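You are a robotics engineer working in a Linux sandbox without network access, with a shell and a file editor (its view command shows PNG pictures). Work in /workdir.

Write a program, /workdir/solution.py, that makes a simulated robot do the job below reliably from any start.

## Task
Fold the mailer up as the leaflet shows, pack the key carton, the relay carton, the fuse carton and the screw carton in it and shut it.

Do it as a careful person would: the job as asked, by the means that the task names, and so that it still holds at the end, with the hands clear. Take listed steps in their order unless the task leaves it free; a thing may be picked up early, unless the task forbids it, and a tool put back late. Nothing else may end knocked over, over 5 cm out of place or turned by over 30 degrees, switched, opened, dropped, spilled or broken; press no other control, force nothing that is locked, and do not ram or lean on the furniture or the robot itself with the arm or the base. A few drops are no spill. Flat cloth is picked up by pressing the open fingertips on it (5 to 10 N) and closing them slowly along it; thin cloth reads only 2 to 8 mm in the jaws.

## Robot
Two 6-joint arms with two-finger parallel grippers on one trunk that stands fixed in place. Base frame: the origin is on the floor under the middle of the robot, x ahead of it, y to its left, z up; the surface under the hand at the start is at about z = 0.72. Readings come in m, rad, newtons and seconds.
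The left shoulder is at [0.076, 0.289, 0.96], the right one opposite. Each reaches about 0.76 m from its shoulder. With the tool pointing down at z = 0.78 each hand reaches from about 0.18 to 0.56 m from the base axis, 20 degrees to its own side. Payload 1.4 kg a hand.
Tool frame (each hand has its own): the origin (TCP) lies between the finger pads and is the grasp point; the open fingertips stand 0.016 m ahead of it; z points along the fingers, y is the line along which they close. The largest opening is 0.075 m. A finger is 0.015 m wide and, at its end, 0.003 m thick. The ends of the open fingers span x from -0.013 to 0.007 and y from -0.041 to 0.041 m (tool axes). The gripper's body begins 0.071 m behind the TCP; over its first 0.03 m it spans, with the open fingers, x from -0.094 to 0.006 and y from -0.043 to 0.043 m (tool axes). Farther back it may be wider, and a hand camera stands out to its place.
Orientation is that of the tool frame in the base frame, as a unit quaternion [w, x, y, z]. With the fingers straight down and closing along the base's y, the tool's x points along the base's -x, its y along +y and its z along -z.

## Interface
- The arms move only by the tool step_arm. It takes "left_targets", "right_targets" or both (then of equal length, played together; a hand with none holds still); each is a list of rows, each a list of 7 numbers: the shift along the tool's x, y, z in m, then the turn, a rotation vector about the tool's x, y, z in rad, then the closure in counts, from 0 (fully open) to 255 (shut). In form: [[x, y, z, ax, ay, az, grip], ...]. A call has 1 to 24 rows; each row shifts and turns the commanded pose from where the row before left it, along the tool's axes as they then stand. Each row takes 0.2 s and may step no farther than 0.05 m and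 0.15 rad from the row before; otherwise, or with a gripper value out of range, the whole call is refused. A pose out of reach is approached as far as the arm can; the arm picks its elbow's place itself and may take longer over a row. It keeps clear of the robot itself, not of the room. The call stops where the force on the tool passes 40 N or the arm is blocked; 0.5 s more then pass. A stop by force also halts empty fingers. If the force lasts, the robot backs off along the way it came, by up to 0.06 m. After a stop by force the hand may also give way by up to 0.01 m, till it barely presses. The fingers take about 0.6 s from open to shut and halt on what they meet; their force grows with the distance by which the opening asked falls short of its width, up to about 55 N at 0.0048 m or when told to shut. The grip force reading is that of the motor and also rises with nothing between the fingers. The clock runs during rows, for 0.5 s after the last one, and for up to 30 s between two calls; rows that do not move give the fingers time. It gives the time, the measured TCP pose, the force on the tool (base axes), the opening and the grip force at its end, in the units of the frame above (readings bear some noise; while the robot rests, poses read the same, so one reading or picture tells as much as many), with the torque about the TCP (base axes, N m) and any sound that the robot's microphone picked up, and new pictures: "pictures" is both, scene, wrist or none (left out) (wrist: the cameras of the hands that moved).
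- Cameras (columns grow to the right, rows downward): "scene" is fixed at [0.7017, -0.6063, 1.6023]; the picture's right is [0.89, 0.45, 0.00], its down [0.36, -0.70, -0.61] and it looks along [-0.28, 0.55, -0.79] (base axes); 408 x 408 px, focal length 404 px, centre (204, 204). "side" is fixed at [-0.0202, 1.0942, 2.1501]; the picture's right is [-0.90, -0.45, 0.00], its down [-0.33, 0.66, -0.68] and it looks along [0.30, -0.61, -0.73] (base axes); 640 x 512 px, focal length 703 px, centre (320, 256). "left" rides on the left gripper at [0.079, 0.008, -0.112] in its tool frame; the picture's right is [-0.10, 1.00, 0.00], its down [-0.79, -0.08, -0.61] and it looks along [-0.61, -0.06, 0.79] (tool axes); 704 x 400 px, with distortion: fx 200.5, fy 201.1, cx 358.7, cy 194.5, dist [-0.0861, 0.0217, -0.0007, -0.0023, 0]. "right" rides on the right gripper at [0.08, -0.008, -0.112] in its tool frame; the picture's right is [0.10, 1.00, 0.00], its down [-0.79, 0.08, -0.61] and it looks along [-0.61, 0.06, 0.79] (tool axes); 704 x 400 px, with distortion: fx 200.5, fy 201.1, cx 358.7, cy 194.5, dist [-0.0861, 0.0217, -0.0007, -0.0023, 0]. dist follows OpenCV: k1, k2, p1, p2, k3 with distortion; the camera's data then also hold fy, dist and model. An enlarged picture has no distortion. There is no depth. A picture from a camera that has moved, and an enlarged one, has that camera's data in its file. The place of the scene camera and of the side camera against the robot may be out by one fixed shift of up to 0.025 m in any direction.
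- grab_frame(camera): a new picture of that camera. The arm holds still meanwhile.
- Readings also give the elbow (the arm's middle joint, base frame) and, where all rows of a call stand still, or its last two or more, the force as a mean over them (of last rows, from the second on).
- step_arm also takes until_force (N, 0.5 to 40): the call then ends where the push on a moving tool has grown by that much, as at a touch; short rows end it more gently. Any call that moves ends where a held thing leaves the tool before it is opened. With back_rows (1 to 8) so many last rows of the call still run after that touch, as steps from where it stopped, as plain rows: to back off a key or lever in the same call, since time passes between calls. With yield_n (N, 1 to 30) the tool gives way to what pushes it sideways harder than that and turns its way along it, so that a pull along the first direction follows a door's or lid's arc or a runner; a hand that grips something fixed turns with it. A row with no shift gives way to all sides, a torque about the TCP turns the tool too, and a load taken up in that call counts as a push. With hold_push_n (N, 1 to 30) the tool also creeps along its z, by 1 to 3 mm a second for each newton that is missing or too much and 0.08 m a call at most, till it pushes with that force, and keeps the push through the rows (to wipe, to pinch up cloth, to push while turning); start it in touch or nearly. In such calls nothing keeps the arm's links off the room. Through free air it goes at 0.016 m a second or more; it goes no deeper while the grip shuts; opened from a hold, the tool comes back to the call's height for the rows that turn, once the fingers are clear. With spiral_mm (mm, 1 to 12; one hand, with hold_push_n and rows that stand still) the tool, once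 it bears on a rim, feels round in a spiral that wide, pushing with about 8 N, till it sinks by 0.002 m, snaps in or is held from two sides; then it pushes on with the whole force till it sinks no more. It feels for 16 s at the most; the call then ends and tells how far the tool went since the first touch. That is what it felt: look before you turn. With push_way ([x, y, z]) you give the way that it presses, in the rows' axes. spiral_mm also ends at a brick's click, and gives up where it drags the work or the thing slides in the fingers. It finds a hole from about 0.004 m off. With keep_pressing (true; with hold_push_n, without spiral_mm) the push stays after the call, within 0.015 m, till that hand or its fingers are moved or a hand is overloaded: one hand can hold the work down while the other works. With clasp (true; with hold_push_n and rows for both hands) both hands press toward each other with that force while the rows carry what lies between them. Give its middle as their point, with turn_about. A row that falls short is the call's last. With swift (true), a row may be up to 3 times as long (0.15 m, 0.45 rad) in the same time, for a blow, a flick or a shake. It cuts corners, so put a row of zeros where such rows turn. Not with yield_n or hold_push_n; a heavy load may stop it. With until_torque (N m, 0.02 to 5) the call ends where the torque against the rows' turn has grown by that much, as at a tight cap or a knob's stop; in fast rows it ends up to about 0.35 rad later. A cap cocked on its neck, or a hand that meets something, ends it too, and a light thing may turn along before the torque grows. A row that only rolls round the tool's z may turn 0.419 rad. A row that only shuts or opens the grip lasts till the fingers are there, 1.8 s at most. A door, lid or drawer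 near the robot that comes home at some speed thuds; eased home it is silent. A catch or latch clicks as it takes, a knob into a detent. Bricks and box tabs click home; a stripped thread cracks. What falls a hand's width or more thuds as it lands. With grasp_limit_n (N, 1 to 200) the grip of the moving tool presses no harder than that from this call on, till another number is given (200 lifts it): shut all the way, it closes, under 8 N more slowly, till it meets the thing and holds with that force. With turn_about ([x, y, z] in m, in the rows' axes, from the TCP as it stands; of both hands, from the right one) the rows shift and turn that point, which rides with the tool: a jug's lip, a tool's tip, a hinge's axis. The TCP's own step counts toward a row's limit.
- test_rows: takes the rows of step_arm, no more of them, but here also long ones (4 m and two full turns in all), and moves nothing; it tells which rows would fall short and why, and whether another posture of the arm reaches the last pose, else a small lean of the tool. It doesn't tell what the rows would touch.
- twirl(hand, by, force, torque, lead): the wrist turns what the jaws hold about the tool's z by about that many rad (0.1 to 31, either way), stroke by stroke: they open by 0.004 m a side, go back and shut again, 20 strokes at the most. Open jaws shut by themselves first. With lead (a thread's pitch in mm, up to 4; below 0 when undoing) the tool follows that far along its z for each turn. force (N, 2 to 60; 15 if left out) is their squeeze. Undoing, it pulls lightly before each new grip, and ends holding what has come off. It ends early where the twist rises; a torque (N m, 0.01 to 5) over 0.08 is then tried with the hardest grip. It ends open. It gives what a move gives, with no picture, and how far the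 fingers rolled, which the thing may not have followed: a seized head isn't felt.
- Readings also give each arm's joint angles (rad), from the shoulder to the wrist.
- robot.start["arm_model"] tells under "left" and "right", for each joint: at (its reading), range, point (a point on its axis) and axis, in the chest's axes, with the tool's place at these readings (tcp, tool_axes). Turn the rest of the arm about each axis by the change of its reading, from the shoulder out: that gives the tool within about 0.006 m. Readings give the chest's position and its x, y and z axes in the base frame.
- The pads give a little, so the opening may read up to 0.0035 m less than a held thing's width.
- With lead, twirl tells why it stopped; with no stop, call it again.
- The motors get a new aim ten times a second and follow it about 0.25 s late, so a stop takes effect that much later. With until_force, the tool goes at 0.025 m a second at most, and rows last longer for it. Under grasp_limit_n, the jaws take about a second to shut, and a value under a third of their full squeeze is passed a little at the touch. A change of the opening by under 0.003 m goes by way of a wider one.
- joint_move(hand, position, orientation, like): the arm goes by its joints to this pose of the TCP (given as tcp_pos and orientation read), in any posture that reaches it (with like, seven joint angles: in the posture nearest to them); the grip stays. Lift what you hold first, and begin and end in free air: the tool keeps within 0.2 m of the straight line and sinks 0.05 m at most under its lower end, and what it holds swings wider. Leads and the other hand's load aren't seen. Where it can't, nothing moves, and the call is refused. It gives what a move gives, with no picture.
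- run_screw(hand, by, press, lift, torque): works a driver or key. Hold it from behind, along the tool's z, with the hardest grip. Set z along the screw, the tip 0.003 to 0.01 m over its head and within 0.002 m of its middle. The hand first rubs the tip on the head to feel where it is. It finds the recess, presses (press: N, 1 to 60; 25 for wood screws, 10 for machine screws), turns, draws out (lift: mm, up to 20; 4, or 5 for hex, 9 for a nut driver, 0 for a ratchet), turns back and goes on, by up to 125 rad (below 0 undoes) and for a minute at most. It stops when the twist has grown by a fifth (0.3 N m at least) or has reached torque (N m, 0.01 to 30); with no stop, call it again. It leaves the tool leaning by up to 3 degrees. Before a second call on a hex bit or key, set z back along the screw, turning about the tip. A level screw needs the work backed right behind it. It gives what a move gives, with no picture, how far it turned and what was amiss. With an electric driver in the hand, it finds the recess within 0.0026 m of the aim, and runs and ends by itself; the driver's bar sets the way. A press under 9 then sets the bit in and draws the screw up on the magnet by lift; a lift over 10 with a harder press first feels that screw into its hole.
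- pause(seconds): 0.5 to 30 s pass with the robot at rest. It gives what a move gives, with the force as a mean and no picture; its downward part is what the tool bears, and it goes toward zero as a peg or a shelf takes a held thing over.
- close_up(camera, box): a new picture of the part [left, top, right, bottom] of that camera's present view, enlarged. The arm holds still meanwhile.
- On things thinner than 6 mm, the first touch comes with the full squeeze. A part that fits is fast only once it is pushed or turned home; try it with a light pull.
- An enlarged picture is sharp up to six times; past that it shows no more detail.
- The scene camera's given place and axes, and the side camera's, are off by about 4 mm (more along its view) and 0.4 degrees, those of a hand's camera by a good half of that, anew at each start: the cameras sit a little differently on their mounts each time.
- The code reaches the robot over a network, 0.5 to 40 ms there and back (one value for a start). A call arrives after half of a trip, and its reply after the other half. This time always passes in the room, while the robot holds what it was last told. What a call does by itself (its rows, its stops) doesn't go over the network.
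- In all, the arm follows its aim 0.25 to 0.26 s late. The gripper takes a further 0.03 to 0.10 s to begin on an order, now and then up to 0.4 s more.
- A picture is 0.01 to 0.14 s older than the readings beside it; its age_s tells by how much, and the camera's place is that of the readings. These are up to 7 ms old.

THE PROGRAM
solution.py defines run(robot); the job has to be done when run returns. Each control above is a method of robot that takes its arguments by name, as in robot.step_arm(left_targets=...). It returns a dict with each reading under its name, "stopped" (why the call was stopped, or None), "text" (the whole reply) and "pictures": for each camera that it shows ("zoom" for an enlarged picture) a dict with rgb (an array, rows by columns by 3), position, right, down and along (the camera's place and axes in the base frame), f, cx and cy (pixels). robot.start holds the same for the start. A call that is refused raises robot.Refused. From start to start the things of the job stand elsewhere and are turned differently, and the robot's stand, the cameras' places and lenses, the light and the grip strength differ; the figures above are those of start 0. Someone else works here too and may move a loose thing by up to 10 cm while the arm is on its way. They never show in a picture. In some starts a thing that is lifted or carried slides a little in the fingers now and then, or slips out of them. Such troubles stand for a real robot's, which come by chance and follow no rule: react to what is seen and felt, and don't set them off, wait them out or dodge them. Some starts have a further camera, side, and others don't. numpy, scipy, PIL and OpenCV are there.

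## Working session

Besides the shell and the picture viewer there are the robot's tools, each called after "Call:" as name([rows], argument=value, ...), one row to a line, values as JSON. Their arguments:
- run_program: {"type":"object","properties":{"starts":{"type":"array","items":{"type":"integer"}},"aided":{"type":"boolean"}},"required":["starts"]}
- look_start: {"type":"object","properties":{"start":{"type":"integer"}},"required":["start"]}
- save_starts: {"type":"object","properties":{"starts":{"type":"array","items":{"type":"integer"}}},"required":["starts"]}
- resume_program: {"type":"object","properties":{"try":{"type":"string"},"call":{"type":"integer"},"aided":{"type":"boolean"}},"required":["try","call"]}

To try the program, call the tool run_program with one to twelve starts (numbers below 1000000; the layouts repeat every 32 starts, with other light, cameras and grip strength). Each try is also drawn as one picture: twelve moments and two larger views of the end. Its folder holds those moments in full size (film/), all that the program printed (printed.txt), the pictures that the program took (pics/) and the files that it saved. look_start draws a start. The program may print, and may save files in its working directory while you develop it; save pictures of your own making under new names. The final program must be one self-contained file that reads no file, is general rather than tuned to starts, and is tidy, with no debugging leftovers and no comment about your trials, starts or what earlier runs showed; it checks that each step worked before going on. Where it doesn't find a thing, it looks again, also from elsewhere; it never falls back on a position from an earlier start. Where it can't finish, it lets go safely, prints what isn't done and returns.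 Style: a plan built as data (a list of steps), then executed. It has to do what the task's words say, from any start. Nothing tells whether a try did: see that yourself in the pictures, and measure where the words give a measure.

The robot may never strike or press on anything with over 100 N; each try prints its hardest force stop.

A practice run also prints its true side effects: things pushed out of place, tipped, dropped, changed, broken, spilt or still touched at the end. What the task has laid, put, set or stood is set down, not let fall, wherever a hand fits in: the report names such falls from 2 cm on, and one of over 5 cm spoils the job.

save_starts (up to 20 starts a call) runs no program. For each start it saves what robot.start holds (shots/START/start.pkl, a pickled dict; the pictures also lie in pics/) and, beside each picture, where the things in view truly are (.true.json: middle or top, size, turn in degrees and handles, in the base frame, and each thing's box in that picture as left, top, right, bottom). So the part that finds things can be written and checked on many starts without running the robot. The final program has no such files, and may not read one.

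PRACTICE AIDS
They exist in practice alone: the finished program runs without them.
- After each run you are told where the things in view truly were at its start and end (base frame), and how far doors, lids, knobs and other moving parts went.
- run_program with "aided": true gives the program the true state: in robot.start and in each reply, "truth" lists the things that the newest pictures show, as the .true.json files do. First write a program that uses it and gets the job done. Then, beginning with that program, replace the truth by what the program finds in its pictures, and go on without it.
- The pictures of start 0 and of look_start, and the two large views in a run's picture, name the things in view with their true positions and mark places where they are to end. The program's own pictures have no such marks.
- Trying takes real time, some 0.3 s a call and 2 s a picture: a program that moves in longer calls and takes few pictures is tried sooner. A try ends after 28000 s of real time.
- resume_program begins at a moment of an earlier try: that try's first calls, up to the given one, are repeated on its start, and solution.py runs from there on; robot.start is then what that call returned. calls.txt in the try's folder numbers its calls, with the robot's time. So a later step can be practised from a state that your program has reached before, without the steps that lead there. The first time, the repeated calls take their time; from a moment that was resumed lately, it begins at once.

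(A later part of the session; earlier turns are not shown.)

```bash
cd /workdir; ls; ls src dev runs | head -120; wc -l src/*.py dev/*.py; cat solution.py
```

```text
dev
pics
runs
shots
solution.py
src
start0
v
dev:
__pycache__
arm.py
base.py
c1.py
cal.pkl
cal10.pkl
cal27.pkl
calfit.py
chk.py
e1.py
exp.py
exp2.py
fitkp.py
fric.py
geo.py
layouts.py
lib.py
mkcal.py
model.py
mont.py
ops.py
ortho.py
pnp0.py
sets.pkl
show.sh
summ.py
t1.py
t2.py
t3.py
t4.py
t5.py
t6.py
t7.py
t8.py
t9.py

runs:
003_start5
004_start0
005_start0
006_start0
007_start0
008_start27
009_start27
010_start10
010_start27
011_start27
012_start27
013_start27
014_start27
015_start10
015_start27
016_start28
016_start4
017_start28
017_start4
018_start28
018_start4
019_start28
020_start28
021_start28
022_start28
023_start28
024_start28
025_start28
026_start28
027_start28
028_start28
029_start28
030_start28
031_start28
032_start28
033_start28
034_start28
035_start28
036_start28
037_start28
038_start28
039_start28
040_start28
041_start28
042_start28
043_start16
043_start28
043_start4
044_start16
044_start28
044_start4
045_start28
045_start4
046_start10
046_start28
046_start4
047_start10
047_start28
047_start4

src:
p1_geom.py
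p2_arm.py
p3_mailer.py
p4_see.py
p6_rig.py
   77 src/p1_geom.py
  100 src/p2_arm.py
   76 src/p3_mailer.py
  171 src/p4_see.py
   73 src/p6_rig.py
   36 dev/arm.py
   56 dev/base.py
   10 dev/c1.py
   27 dev/calfit.py
   67 dev/chk.py
   37 dev/e1.py
   79 dev/exp.py
   75 dev/exp2.py
   13 dev/fitkp.py
   17 dev/fric.py
   27 dev/geo.py
   26 dev/layouts.py
   78 dev/lib.py
   16 dev/mkcal.py
   70 dev/model.py
   14 dev/mont.py
  193 dev/ops.py
   18 dev/ortho.py
   34 dev/pnp0.py
   13 dev/summ.py
   15 dev/t1.py
   53 dev/t2.py
   12 dev/t3.py
    5 dev/t4.py
   18 dev/t5.py
   13 dev/t6.py
   13 dev/t7.py
   19 dev/t8.py
   18 dev/t9.py
 1569 total
import sys; sys.path.insert(0,'/workdir/dev')
from ops import *
def run(robot):
    x=X(robot); x.calib(); anchor(x)
    def t(name,s,*a,**k):
        try:
            A(x,s,to((*a[0],110),a[2]),to((-200,-20,140),N),tag=name); pinch(x,s,*a,**k); x.pic('z'+name,HN[s]); follow(x)
            A(x,s,to((200,-20,140),N))
        except Trouble: x.go(to((-200,-20,140),N),to((200,-20,140),N),grasp_limit_n=200)
    t('f',1,(40,-51),-90,leaning(0,0,180),end=-35,near=35)
    t('ri',1,(168,0),0,N,end=-33,gap=69)
    t('li',-1,(168,0),0,N,end=-33,gap=69)
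    t('b',1,(112,49),90,leaning(0,0,180),end=-45,near=35); x.zoom('zb2',(0,100,20),80)
```

```bash
cd /workdir; cat src/p1_geom.py src/p2_arm.py src/p3_mailer.py src/p6_rig.py
```

```text
import cv2
import numpy as np
from scipy.optimize import least_squares
from scipy.spatial.transform import Rotation

# ---------------------------------------------------------------- geometry

HANDS = ('left', 'right')
BENCH = 720.0


def sin(a):
    return np.sin(np.radians(a))


def cos(a):
    return np.cos(np.radians(a))


def unit(v):
    v = np.asarray(v, float)
    return v / (np.linalg.norm(v, axis=-1, keepdims=True) + 1e-12)


def turn(axis, degrees):
    return Rotation.from_rotvec(unit(axis) * np.radians(degrees)).as_matrix()


def frame(p=(0, 0, 0), R=np.eye(3)):
    T = np.eye(4)
    T[:3, :3], T[:3, 3] = R, p
    return T


def flat_frame(x, y, yaw, z=BENCH):
    return frame((x, y, z), turn((0, 0, 1), yaw))


def yaw_of(T):
    return np.degrees(np.arctan2(T[1, 0], T[0, 0]))


def wrap(a, period=360):
    return (a + period / 2) % period - period / 2


def inv(T):
    return frame(-T[:3, :3].T @ T[:3, 3], T[:3, :3].T)


def apply(T, P):
    return np.asarray(P, float) @ T[:3, :3].T + T[:3, 3]


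def twist(v):
    return frame(v[:3], Rotation.from_rotvec(v[3:6]).as_matrix())


def untwist(T):
    return np.r_[T[:3, 3], Rotation.from_matrix(T[:3, :3]).as_rotvec()]


def blend(A, B, t):
    return A @ twist(untwist(inv(A) @ B) * t)


def tool(z, fin):
    """Orientation with the fingers along z and their fins (the tool's -x) toward `fin`."""
    z = unit(z)
    x = unit(z * (z @ fin) - np.asarray(fin, float))
    return np.column_stack([x, np.cross(z, x), z])


def leaning(tilt, toward, fin):
    """Fingers `tilt` degrees off straight down, tips toward heading `toward`, fins toward heading `fin`."""
    return turn((sin(toward), -cos(toward), 0), tilt) @ tool((0, 0, -1), (cos(fin), sin(fin), 0))

# ---------------------------------------------------------------- arms

JOINTS = [0, 1, 3, 4, 5, 6]
STIFFNESS = np.array([80, 80, 80, 10, 10, 10]) * 1e3      # N mm / rad
FLEX = np.array([.5, .5, 4, 4, 4, 4]) * 1e-6              # rad / N mm, beyond the encoders
DRAG = np.array([4, 13, 8, 6, 8, 6]) * 1e-3               # rad by which friction holds a joint back
LINK_MASS = np.array([1.3, 1, .45, .4, .65])
OPEN = 75.0
TIP = np.array([1., 0, 16])


def read_pose(reply, hand):
    w, x, y, z = reply[hand + '_orientation']
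    return frame(np.array(reply[hand + '_tcp_pos']) * 1e3, Rotation.from_quat([x, y, z, w]).as_matrix())


class Arm:
    """One arm: its kinematics, what calibration adds to them, and the command that it holds."""

    def __init__(self, start, hand):
        model, chest = start['arm_model'][hand], np.array(start['chest position'])
        self.hand, self.side = hand, 1 if hand == 'right' else -1
        self.at, self.range = np.array(model['at'])[JOINTS], np.array(model['range'])[JOINTS]
        self.points, self.axes = (np.array(model['point'])[JOINTS] + chest) * 1e3, unit(np.array(model['axis'])[JOINTS])
        self.home = frame((np.array(model['tcp']) + chest) * 1e3, Rotation.from_matrix(np.array(model['tool_axes']).T).as_matrix())
        self.skew = [np.cross(np.eye(3), a) for a in self.axes]
        self.nominal_mount = frame((79.5, -7.75 * self.side, -111.3),
                                   Rotation.from_euler('xyz', (-37.74, 0, 90 - 5.585 * self.side), degrees=True).as_matrix())
        self.mount, self.offset, self.gain = self.nominal_mount, np.zeros(6), np.zeros(6)
        self.drag, self.bias, self.way = DRAG, np.zeros(6), np.zeros(6)
        self.opening, self.tip = OPEN, TIP
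        self.read(start)
        self.restart(start)

    def read(self, reply):
        self.q = np.array(reply[self.hand + '_joint angles'])[JOINTS]
        self.gap = reply[self.hand + '_finger_gap'] * 1e3
        self.force, self.torque = np.array(reply[self.hand + '_force']), np.array(reply[self.hand + '_torque']) * 1e3

    def restart(self, reply):
        """Take up the command from where the arm stands."""
        self.sent, self.aim, self.goal, self.push = read_pose(reply, self.hand), self.pose(), self.q.copy(), np.zeros(3)

    def chain(self, q):
        R, p, axes, points = np.eye(3), np.zeros(3), [], []
        for d, axis, point, K in zip(q - self.at, self.axes, self.points, self.skew):
            axes.append(R @ axis)
            points.append(R @ point + p)
            R = R @ (np.eye(3) + np.sin(d) * K + (1 - np.cos(d)) * K @ K)
            p = points[-1] - R @ point
        return frame(p, R) @ self.home, np.array(axes), np.array(points)

    def jacobian(self, q):
        T, axes, points = self.chain(q)
        return T, np.vstack([np.cross(axes, T[:3, 3] - points).T, axes.T])

    def gravity(self, q):
        T, A, P = self.chain(q)
        centres = np.array([(P[1] + P[2]) / 2, (P[2] + P[3]) / 2, P[4], P[5], apply(T, (-40, 0, -80))])
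        levers = np.array([np.zeros(3)] + [LINK_MASS[j - 1:] @ (centres[j - 1:] - P[j]) for j in range(1, 6)])
        return 9.81 * (A[:, 1] * levers[:, 0] - A[:, 0] * levers[:, 1])

    def error(self, q):
        """By how much the joints truly stand beyond the readings q."""
        return self.offset + self.gain * (q - self.at) + FLEX * self.gravity(q)

    def pose(self):
        """Where the tool truly is."""
        load = self.jacobian(self.q)[1].T @ np.r_[self.force, self.torque] * (np.linalg.norm(self.force) > 6)
        return self.chain(self.q + self.error(self.q) + FLEX * load / 2)[0]

    def solve(self, T, q):
        """Readings at which the tool is truly at T, and the miss in mm."""
        q = q + self.error(q)
        for _ in range(40):
            A, J = self.jacobian(q)
            e = np.r_[T[:3, 3] - A[:3, 3], Rotation.from_matrix(T[:3, :3] @ A[:3, :3].T).as_rotvec() * 200]
            if np.abs(e).max() < .05:
                break
            J[3:] *= 200
            d = J.T @ np.linalg.solve(J @ J.T + 100 * np.eye(6), e)
            q = q + d * min(1, .5 / np.abs(d).max())
        return q - self.error(q - self.error(q)), np.abs(e).max()

    def room(self, q):
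        """How far, in rad, the joints are from their stops and the elbow from straight."""
        return min((q - self.range[:, 0]).min(), (self.range[:, 1] - q).min(), q[2] - .4)

    def reach(self, T):
        q, miss = self.solve(T, self.at)
        return self.room(q) if miss < 1 else -1 - miss / 100

    def command(self, T, push):
        """The pose to send so that the soft joints bring the tool to T with its tip pushing so."""
        q, _ = self.solve(T, self.goal)
        self.way, self.goal = np.clip(self.way + (q - self.goal) / .002, -1, 1), q
        A, J = self.jacobian(q)
        torque = J.T @ np.r_[push, np.cross(A[:3, :3] @ self.tip, push)]
        return self.chain(q + self.way * self.drag + self.bias + torque * (1 / STIFFNESS + FLEX / 2))[0]

# ---------------------------------------------------------------- the mailer
# Its frame: the origin under the middle of the floor, x to the right, y toward the lid.

CARD = 2.8


def mirrored(outline):
    return [(-x, y) for x, y in outline][::-1]


def make_panels():
    """name: (parent, a point of the crease, its direction, outline on the flat blank)."""
    def whole(half):
        return half + mirrored(half)
    ear = [(100, 64.3), (153, 64.3), (157, 68.3), (157, 106), (133, 119.3), (100, 121.7)]
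    panels = {
        'floor': (None, None, None, whole([(103.2, -61.5), (103.2, 61.5)])),
        'front': ('floor', (0, -61.5), (-1, 0), whole([(0, -114), (7, -117), (10, -124), (100, -124), (100, -61.5)])[1:]),
        'back': ('floor', (0, 61.5), (1, 0), whole([(100, 61.5), (100, 124.4)])),
        'lid': ('back', (0, 124.4), (1, 0), whole([(92.4, 124.4), (92.4, 244.1)])),
        'tuck': ('lid', (0, 244.1), (1, 0), whole([(87.3, 244.1), (87.3, 278), (84.5, 288), (77, 296.5), (65, 300)]))}
    for name, parent, outline in (
            ('front ear', 'front', [(x, -y) for x, y in ear][::-1]),
            ('back ear', 'back', ear),
            ('wing', 'lid', [(92.4, 126.7), (106, 130.4), (119, 138.8), (131, 154), (145.4, 176.5), (145.4, 218), (92.4, 236.6)]),
            ('outer', 'floor', [(103.2, -62.7), (166.4, -62.7), (166.4, 62.7), (103.2, 62.7)]),
            ('top', '{} outer', [(166.4, -58.7), (173.2, -58.4), (173.2, 58.4), (166.4, 58.7)]),
            ('inner', '{} top', [(173.2, -58.4), (233.4, -55.7), (233.4, 55.7), (173.2, 58.4)])):
        for side, hand in zip((-1, 1), HANDS):
            panels[f'{hand} {name}'] = (parent.format(hand), (side * outline[0][0], 0), (0, -side),
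                                        outline if side > 0 else mirrored(outline))
    return panels


PANELS = make_panels()
NAMES = list(PANELS)
SLOTS = [[(x + dx, y + dy) for dx, dy in ((-2.1, -12.7), (-2.1, 12.7), (2.1, 12.7), (2.1, -12.7))]
         for x in (-96.5, 96.5) for y in (-31.8, 31.8)]


def panel_frames(angles):
    """For each panel, the motion from the flat blank to its place with the creases at these angles."""
    frames = {'floor': np.eye(4)}
    for name, (parent, point, way, _) in list(PANELS.items())[1:]:
        a, K, c = angles.get(name, 0), np.array([[0, 0, way[1]], [0, 0, -way[0]], [-way[1], way[0], 0]]), np.array([*point, CARD / 2])
        R = np.eye(3) + sin(a) * K + (1 - cos(a)) * K @ K
        frames[name] = frames[parent] @ frame(c - R @ c, R)
    return frames


def on_crease(name, m):
    for child, (parent, point, way, outline) in list(PANELS.items())[1:]:
        k = 0 if way[1] else 1
        span = [v[1 - k] for v in outline if v[k] == point[k]]
        if name in (child, parent) and abs(m[k] - point[k]) < .01 and min(span) <= m[1 - k] <= max(span):
            return True
    return False


def make_edges(step=4):
    """Points along all outlines: panel, x, y, direction, whether on a crease."""
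    rows = []
    for i, name in enumerate(NAMES):
        for loop in [PANELS[name][3]] + (SLOTS if name == 'floor' else []):
            for a, b in zip(np.array(loop, float), np.roll(loop, -1, 0)):
                n = int(np.linalg.norm(b - a) / step)
                for t in (np.arange(n) + .5) / max(n, 1):
                    m = a + (b - a) * t
                    if abs(m[0]) > 233 and 19 < abs(m[1]) < 44:
                        m[0] = np.copysign(236.3, m[0])
                    rows.append([i, *m, *unit(b - a), on_crease(name, m)])
    return np.array(rows)


EDGES = make_edges()

# ---------------------------------------------------------------- moving


class Trouble(Exception):
    """A step cannot be done."""


def to(p=None, R=None, push=(0, 0, 0), opening=None, tip=None, speed=None):
    """A waypoint: where the tool's point `tip` goes, the tool's orientation, its push in N and the opening."""
    return dict(p=p, R=R, push=np.array(push, float), opening=opening, tip=tip, speed=speed)


def rows_between(A, B, opening):
    v = untwist(inv(A) @ B)
    n = int(max(np.linalg.norm(v[:3]) / 49, np.linalg.norm(v[3:]) / .148)) + 1
    grip = int(round(255 * (1 - opening / OPEN)))
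    return [[*map(float, Rotation.from_rotvec(-v[3:] * i / n).apply(v[:3] / n / 1e3)), *map(float, v[3:] / n), grip] for i in range(n)]


class Rig:
    """The robot: both arms, moved along waypoints, and its cameras."""

    def __init__(self, robot):
        self.robot = robot
        self.arms = {h: Arm(robot.start, h) for h in HANDS}
        self.clicks, self.lags = 0, []

    def call(self, control, **arguments):
        reply = getattr(self.robot, control)(**arguments)
        if 'left_tcp_pos' in reply:
            for arm in self.arms.values():
                arm.read(reply)
        return reply

    def views(self, reply):
        return [View(picture, self.arms.get(name)) for name, picture in reply['pictures'].items()]

    def look(self, *cameras):
        return [self.views(self.call('grab_frame', camera=c))[0] for c in cameras]

    def rows(self, arm, path, place, speed, spin):
        rows = []
        for point in path:
            arm.tip = arm.tip if point['tip'] is None else np.array(point['tip'], float)
            arm.opening = arm.opening if point['opening'] is None else point['opening']
            A, push = arm.aim @ frame(arm.tip), place[:3, :3] @ point['push']
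            B = frame(A[:3, 3] if point['p'] is None else apply(place, point['p']),
                      A[:3, :3] if point['R'] is None else place[:3, :3] @ point['R'])
            v = untwist(inv(A) @ B)
            n = int(max(np.linalg.norm(v[:3]) / (point['speed'] or speed), np.linalg.norm(v[3:]) / spin,
                        np.linalg.norm(push - arm.push) / 4) * .999) + 1
            for t in np.arange(1, n + 1) / n:
                arm.aim = blend(A, B, t) @ frame(-arm.tip)
                command = arm.command(arm.aim, arm.push + (push - arm.push) * t)
                rows += rows_between(arm.sent, command, arm.opening)
                arm.sent = command
            arm.push = push
        return rows

    def move(self, place, paths, speed=35, spin=.13, wait=1, **options):
        """Play waypoints, given per hand in the frame `place`. Tells whether they ran to their end."""
        rows = {h: self.rows(self.arms[h], p if isinstance(p, list) else [p], place, speed, spin) for h, p in paths.items()}
        n = max(map(len, rows.values())) + wait
        for r in rows.values():
            r += [[0] * 6 + r[-1][6:]] * (n - len(r))
        for i in range(0, n, 24):
            reply = self.call('step_arm', **{h + '_targets': r[i:i + 24] for h, r in rows.items()}, **options)
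            if reply['stopped'] or 'out of reach' in reply['text']:
                for arm in self.arms.values():
                    arm.restart(reply)
                return False
        return True
```

```bash
cd /workdir; cat src/p4_see.py; cat dev/lib.py
```

```text
# ---------------------------------------------------------------- pictures


class View:
    """A picture with its camera; `pose` is the camera's place in the base frame."""

    def __init__(self, picture, arm=None):
        self.arm, self.rgb = arm, picture['rgb']
        self.image = cv2.GaussianBlur(self.rgb.astype(np.float32), (0, 0), .6)
        self.focal = np.array([picture['f'], picture.get('fy', picture['f'])])
        self.centre = np.array([picture['cx'], picture['cy']]) - .5
        self.dist = picture.get('dist')
        if arm:
            self.q, self.gap, self.pose = arm.q, arm.gap, arm.pose() @ arm.mount
        else:
            axes = np.column_stack([picture['right'], picture['down'], picture['along']])
            self.pose = frame(np.array(picture['position']) * 1e3, Rotation.from_matrix(axes).as_matrix())

    def project(self, P):
        """Pixels of points given in the camera's frame."""
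        x, y = np.moveaxis(np.clip(P[..., :2] / np.maximum(P[..., 2:], 1), -3, 3), -1, 0)
        if self.dist is not None:
            k1, k2, p1, p2 = self.dist[:4]
            r = x * x + y * y
            s = 1 + k1 * r + k2 * r * r
            x, y = x * s + 2 * p1 * x * y + p2 * (r + 2 * x * x), y * s + p1 * (r + 2 * y * y) + 2 * p2 * x * y
        return np.stack([x, y], -1) * self.focal + self.centre

    def holds(self, P, border=3):
        u = self.project(P)
        return (P[..., 2] > 20) & (u > border).all(-1) & (u < np.array(self.rgb.shape[1::-1]) - 1 - border).all(-1)

    def sample(self, u):
        flat = u.reshape(-1, 2).astype(np.float32)
        padded = np.vstack([flat, np.zeros((-len(flat) % 256 + 256, 2), np.float32)]).reshape(-1, 256, 2)
        values = cv2.remap(self.image, padded, None, cv2.INTER_LINEAR, borderMode=cv2.BORDER_REPLICATE)
        return values.reshape(-1, 3)[:len(flat)].reshape(*u.shape[:-1], 3)

    def outline(self, P, D):
        """Pixels and picture normals of edge points P with directions D, in the camera's frame."""
        u = self.project(P)
        t = unit(self.project(P + D * .1) - u)
        return u, np.stack([-t[..., 1], t[..., 0]], -1)


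def warmth(rgb):
    """Above 0 on card, below 0 on the bench."""
    return (rgb[..., 0] - rgb[..., 2]) / (rgb.sum(-1) + 30)


def is_card(rgb):
    r, g, b = np.moveaxis(rgb, -1, 0)
    return (warmth(rgb) > .07) & (g - b > .25 * (r - b)) & (g - b < .85 * (r - b))


def find_blank(views, near=None):
    """Match the blank's shape to the card and bench colours of the views, laid out on the bench."""
    cell, half = (5, 64) if near is None else (3, 106)
    centre, span = (np.array([400, -80]), 70) if near is None else (near[:2, 3], 22)
    grid = np.moveaxis(np.mgrid[-span - half:span + half + 1, -span - half:span + half + 1], 0, -1) * cell + centre
    points = np.dstack([grid, np.full(grid.shape[:2], BENCH + CARD)])
    votes = np.zeros(grid.shape[:2], np.float32)
    for view in views:
        P = apply(inv(view.pose), points)
        rgb = view.sample(view.project(P))
        votes += view.holds(P) * (is_card(rgb) * 1. - (warmth(rgb) < -.06))
    best = []
    for yaw in np.arange(-180, 180, 3) if near is None else yaw_of(near) + np.arange(-18, 19, 1.5):
        shape = np.zeros((2 * half + 1,) * 2, np.uint8)
        for panel in PANELS.values():
            corners = np.array(panel[3]) @ turn((0, 0, 1), yaw)[:2, :2].T / cell + half
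            cv2.fillPoly(shape, [np.round(corners[:, ::-1] * 16).astype(np.int32)], 1, shift=4)
        rim = cv2.dilate(shape, np.ones((int(50 / cell) | 1,) * 2)) - shape
        score = cv2.matchTemplate(np.clip(votes, -1, 1), shape - rim.astype(np.float32), cv2.TM_CCORR) / shape.sum()
        i, j = np.unravel_index(score.argmax(), score.shape)
        best.append((score[i, j], *(centre + (np.array([i, j]) - span) * cell), yaw))
    score, x, y, yaw = max(best)
    return flat_frame(x, y, yaw), score


def fit_flat(view, place):
    """The flat blank's pose in the camera's frame, its information matrix and the number of edge points found."""
    cut = EDGES[EDGES[:, 5] == 0]
    P, D = np.c_[cut[:, 1:3], np.full(len(cut), CARD)], np.c_[cut[:, 3:5], np.zeros(len(cut))]
    T = inv(view.pose) @ place
    for radius in (20, 14, 10, 6, 4, 3, 2, 2):
        u, n = view.outline(apply(T, P), D @ T[:3, :3].T)
        s = np.arange(-radius - 3, radius + 3.01, .5)
        v = view.sample(u[:, None] + n[:, None] * s[:, None])
        drop = v[:, 4:-8, 0] - v[:, 8:-4, 0]
        edge = is_card(v[:, 2:-10]) & ((warmth(v[:, 12:]) < -.05) | (radius < 5) & (v[:, 9:-3, 0] < .6 * v[:, 2:-10, 0]))
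        score = drop * edge * np.exp(-.35 * (s[6:-6] / radius) ** 2)
        k, rows = score.argmax(1), np.arange(len(P))
        found = (score[rows, k] > 15) & (k > 0) & (k < score.shape[1] - 1) & view.holds(apply(T, P))
        if found.sum() < 40:
            return T, np.zeros((6, 6)), 0
        k = np.clip(k, 1, score.shape[1] - 2)
        a, b, c = drop[rows, k - 1], drop[rows, k], drop[rows, k + 1]
        target = (u * n).sum(1) + s[6:-6][k] + .5 * np.clip(.5 * (a - c) / (a - 2 * b + c - 1e-6), -1, 1)

        def miss(A):
            return ((view.project(apply(A, P)) * n).sum(1) - target)[found]
        for _ in range(3):
            r = miss(T)
            J = np.stack([(miss(twist(e * 1e-4) @ T) - r) * 1e4 for e in np.eye(6)], 1)
            weight = 1 / (1 + (r / max(.5, radius / 3)) ** 2)
            info = J.T @ (J * weight[:, None])
            T = twist(-np.linalg.solve(info + np.diag([1e-2] * 3 + [1e2] * 3), J.T @ (weight * r))) @ T
    return T, info, int((np.abs(r) < .7).sum())


FINGER_OUTLINE = np.array([(3, 9.1, -8), (3, 7, 4), (3, 3.6, 22), (3, 0, 16), (-4.7, 0, 16), (-14, 0, 6), (-23, 0, -6)])


def sight_fingers(view):
    """How far the camera sits from its nominal place on the hand, from the outline of the open fingers."""
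    t = (np.arange(5)[:, None, None] + .5) / 5
    steps = np.diff(FINGER_OUTLINE, axis=0)
    P, D = (FINGER_OUTLINE[:-1] + t * steps + (0, OPEN / 2, 0)).reshape(-1, 3), np.tile(steps, (5, 1))
    P, D = np.vstack([P, P * (1, -1, 1)]), unit(np.vstack([D, D * (-1, 1, -1)]))
    T = inv(view.arm.nominal_mount)

    def outline(shift):
        return view.outline(apply(T, P - shift), D @ T[:3, :3].T)
    u, n = outline(np.zeros(3))
    shifts = np.mgrid[-13:14, -13:14].reshape(2, -1).T
    inside, outside = (view.sample(u + shifts[:, None] + k * n) for k in (-1.5, 1.5))
    score = np.minimum(np.linalg.norm(outside - inside, axis=-1), 60) - 2 * np.maximum(np.ptp(inside, axis=-1) - 20, 0)
    target = u + np.repeat(shifts[score.reshape(len(shifts), 2, -1).sum(2).argmax(0)], len(P) // 2, 0)
    shift = least_squares(lambda d: (outline(d)[0] - target).ravel(), np.zeros(3)).x
    s = np.arange(-2.5, 2.51, .1)
    for _ in range(2):
        u, n = outline(shift)
        line = u[:, None] + n[:, None] * s[:, None]
        contrast = np.linalg.norm(view.sample(line + .7 * n[:, None]) - view.sample(line - .7 * n[:, None]), axis=-1)
        target, found = (u * n).sum(1) + s[contrast.argmax(1)], contrast.max(1) > 15
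        shift = least_squares(lambda d: ((outline(d)[0] * n).sum(1) - target) * found, shift, loss='cauchy', f_scale=.5).x
    return shift


def calibrate(arms, sights, place):
    """Fit both arms' joint offsets, gains and camera mounts, and the blank's place, to sights of the flat blank."""
    fingers = {h: np.median([sight_fingers(v) for v, _, _ in sights if v.arm is arms[h]], 0) for h in HANDS}
    floor = np.diag(np.r_[[.4] * 3, [.002] * 3] ** 2)
    terms = [(v, T, v.arm.gravity(v.q), np.linalg.cholesky(np.linalg.inv(np.linalg.inv(info) + floor)).T) for v, T, info in sights]
    spread = np.r_[[.1] * 6, [.015] * 6, [.4] * 3, [.004] * 3]

    rest = {h: (arm.jacobian(arm.at)[1], arm.gravity(arm.at)) for h, arm in arms.items()}

    def unpack(x):
        sets = {}
        for h, p in zip(HANDS, x[3:].reshape(2, -1) * spread):
            nominal = arms[h].nominal_mount
            sets[h] = p[:6], p[6:12], frame(nominal[:3, 3] + fingers[h] + p[12:15], nominal[:3, :3]) @ twist(np.r_[0, 0, 0, p[15:]])
        return place @ flat_frame(*x[:3], z=0), sets

    def misses(x):
        M, sets = unpack(x)
        out = [x[3:], x[:3] / (20, 20, 5)]
        for h, (J, load) in rest.items():
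            out.append(J @ (sets[h][0] + FLEX * load) / (4, 6, 3, .04, .04, .04))
        for view, T, load, root in terms:
            offset, gain, mount = sets[view.arm.hand]
            out.append(root @ untwist(inv(view.arm.chain(view.q + offset + gain * (view.q - view.arm.at) + FLEX * load)[0] @ mount) @ M @ inv(T)))
        return np.concatenate(out)
    fit = least_squares(misses, np.zeros(39), loss='soft_l1', f_scale=2, max_nfev=15)
    place, sets = unpack(fit.x)
    for h in HANDS:
        arms[h].offset, arms[h].gain, arms[h].mount = sets[h]
    return place, np.sqrt(np.mean(fit.fun[51:] ** 2))

import sys,glob,pickle,time,json
for _f in sorted(glob.glob('/workdir/src/p*.py')): exec(compile(open(_f).read(),_f,'exec'),globals())
np.set_printoptions(precision=2, suppress=True, linewidth=200)
def load(s): return pickle.load(open(f'/workdir/shots/{s}/start.pkl','rb'))
def truth(s):
    th={}
    for f in glob.glob(f'/workdir/shots/{s}/pics/*.true.json'):
        for t in json.load(open(f))['things']: th[t['name']]=t
    return th
def grid(ims,cols,name='/workdir/v/a.png',sc=1):
    H=max(i.shape[0] for i in ims); W=max(i.shape[1] for i in ims); o=np.zeros((H*((len(ims)+cols-1)//cols),W*cols,3),np.uint8)
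    for k,i in enumerate(ims): o[k//cols*H:k//cols*H+i.shape[0],k%cols*W:k%cols*W+i.shape[1]]=i
    if sc!=1: o=cv2.resize(o,None,fx=sc,fy=sc,interpolation=cv2.INTER_AREA)
    cv2.imwrite(name,o[:,:,::-1])
def short(n):
    S={'mailer front wall':'F','mailer back wall':'B','mailer lid':'lid','mailer tuck flap':'tuck'}
    return S.get(n) or ''.join(w[0] for w in n.split()[1:])
def ints(v): return '['+','.join(str(int(round(x))) for x in v)+']'
class X(Rig):
    def __init__(s,robot,state=None):
        s.full=open('full.txt','w'); s.out=open('log.txt','w'); s.robot=robot
        if state:
            s.__dict__.update(pickle.load(open(state,'rb'))); return
        s.calls=0; s.th={}; s.new={}; Rig.__init__(s,robot); s.note(robot.start)
        s.cams={k:View(v) for k,v in robot.start['pictures'].items() if k not in HANDS}
        s.start=[n for n in range(32) if np.abs(np.array(truth(n)['mailer']['centre'])-s.th['mailer']['centre']).max()<.0015][0] if s.th else None
    def p(s,*a): print(*a,file=s.out,flush=True)
    def note(s,r):
        s.full.write(r['text']+'\n\n'); s.full.flush(); s.r=r
        if r.get('truth'): s.new={t['name']:t for t in r['truth']}; s.th.update(s.new)
    def call(s,c,**k):
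        s.calls+=1; r=Rig.call(s,c,**k); s.note(r); return r
    def save(s,name=None):
        for c in s.cams.values(): c.rgb=c.image=None
        pickle.dump({k:v for k,v in s.__dict__.items() if k not in('full','out','robot','r')},open(f'c{s.calls}.st','wb'))
    def calib(s):
        st=s.robot.start; V=[View(p,s.arms.get(n)) for n,p in st['pictures'].items()]; M,_=find_blank(V); sights=[]
        def add(V,M):
            for v in V:
                if v.arm:
                    T,info,n=fit_flat(v,find_blank([v],M)[0])
                    if n>100: sights.append((v,T,info))
                    else: s.p('few',n)
        add(V,M); M,e=calibrate(s.arms,sights,M); c=flat_frame(np.clip(M[0,3],350,400),np.clip(M[1,3],-120,0),0)
        for a in s.arms.values(): a.restart(st)
        for dx,dy,z,tilt,tow,fin in((-20,150,130,0,0,90),(50,160,100,25,20,120),(-30,140,70,10,45,45),(10,150,70,30,90,10)):
            ok=s.move(c,{h:to((dx,-a.side*dy,z),leaning(tilt,tow*a.side,fin*a.side)) for h,a in s.arms.items()},wait=2)
            if not ok: s.p('calib move failed',s.r['text'][:300])
            add(s.look(*HANDS),M)
        M,e=calibrate(s.arms,sights,M); s.M=M; m=s.th['mailer']
        s.p('cal',round(e,2),ints(M[:2,3]-np.array(m['centre'][:2])*1e3),round(yaw_of(M)-m['yaw'],1),*[f"off{ints(a.offset*1e3)} g{ints(a.gain*1e3)}" for a in s.arms.values()])
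        for a in s.arms.values(): a.aim=a.pose()
        pickle.dump(sights,open('sights.pkl','wb'))
    def tip(s,h,T=None):
        a=s.arms[h]; return apply(inv(s.M)@(a.pose() if T is None else T),a.tip)
    def go(s,L=None,R=None,tag='',**k):
        P={h:p for h,p in zip(HANDS,(L,R)) if p is not None}; ok=s.move(s.M,P,**k); r=s.r; o=f"#{s.calls} {tag} "
        for h in P:
            a=s.arms[h]; o+=f"{h[0].upper()}{ints(s.tip(h))} e{ints(s.tip(h)-s.tip(h,a.aim))} F{ints(s.M[:3,:3].T@a.force)} "
            if a.room(a.goal)<.03: o+=f'!!room{a.goal} '
            if abs(a.gap-a.opening)>1.5: o+=f"gap{a.gap:.1f} "
        if r['stopped']: o+='STOP '+r['stopped'][11:90]
        extra=[l for l in r['text'].split('\n') if not l.startswith(('left_','right_','t:','chest','stopped','stops so')) and 'joints allow' not in l]
        if extra: o+=' | '+' '.join(extra)[:300]
        s.p(o); s.save(); return ok
    def angles(s):
        o=' '.join(f"{short(n)}={t['now']:.0f}" for n,t in sorted(s.new.items()) if 'now' in t and abs(t['now'])>0.6)
        if 'mailer' in s.new:
            m=s.new['mailer']; o+=f" M{ints(apply(inv(s.M),np.array(m['centre'])*1e3))},{m['yaw']-yaw_of(s.M):.0f},{m['tilt']}"
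        return o
    def wz(s,name,h,box=(200,40,520,280)):
        r=s.call('close_up',camera=h,box=list(box)); cv2.imwrite(name+'.png',r['pictures']['zoom']['rgb'][:,:,::-1]); s.p('   ',name,s.angles()); s.save()
    def pic(s,name,h):
        v=s.look(h)[0]; cv2.imwrite(name+'.png',v.rgb[:,:,::-1]); s.p('   ',name,s.angles()); pickle.dump((v,s.M,s.new,{k:(a.pose(),a.gap) for k,a in s.arms.items()}),open(name+'.view','wb')); return v
    def zoom(s,name,p=(0,0,30),half=60,cam='scene'):
        c=s.cams[cam]; u=c.project(apply(inv(c.pose)@s.M,p)); s.wz(name,cam,[int(u[0]-half),int(u[1]-half),int(u[0]+half),int(u[1]+half)])
    def setM(s):
        m=s.th['mailer']; s.M=flat_frame(*np.array(m['centre'][:2])*1e3,m['yaw'])
```

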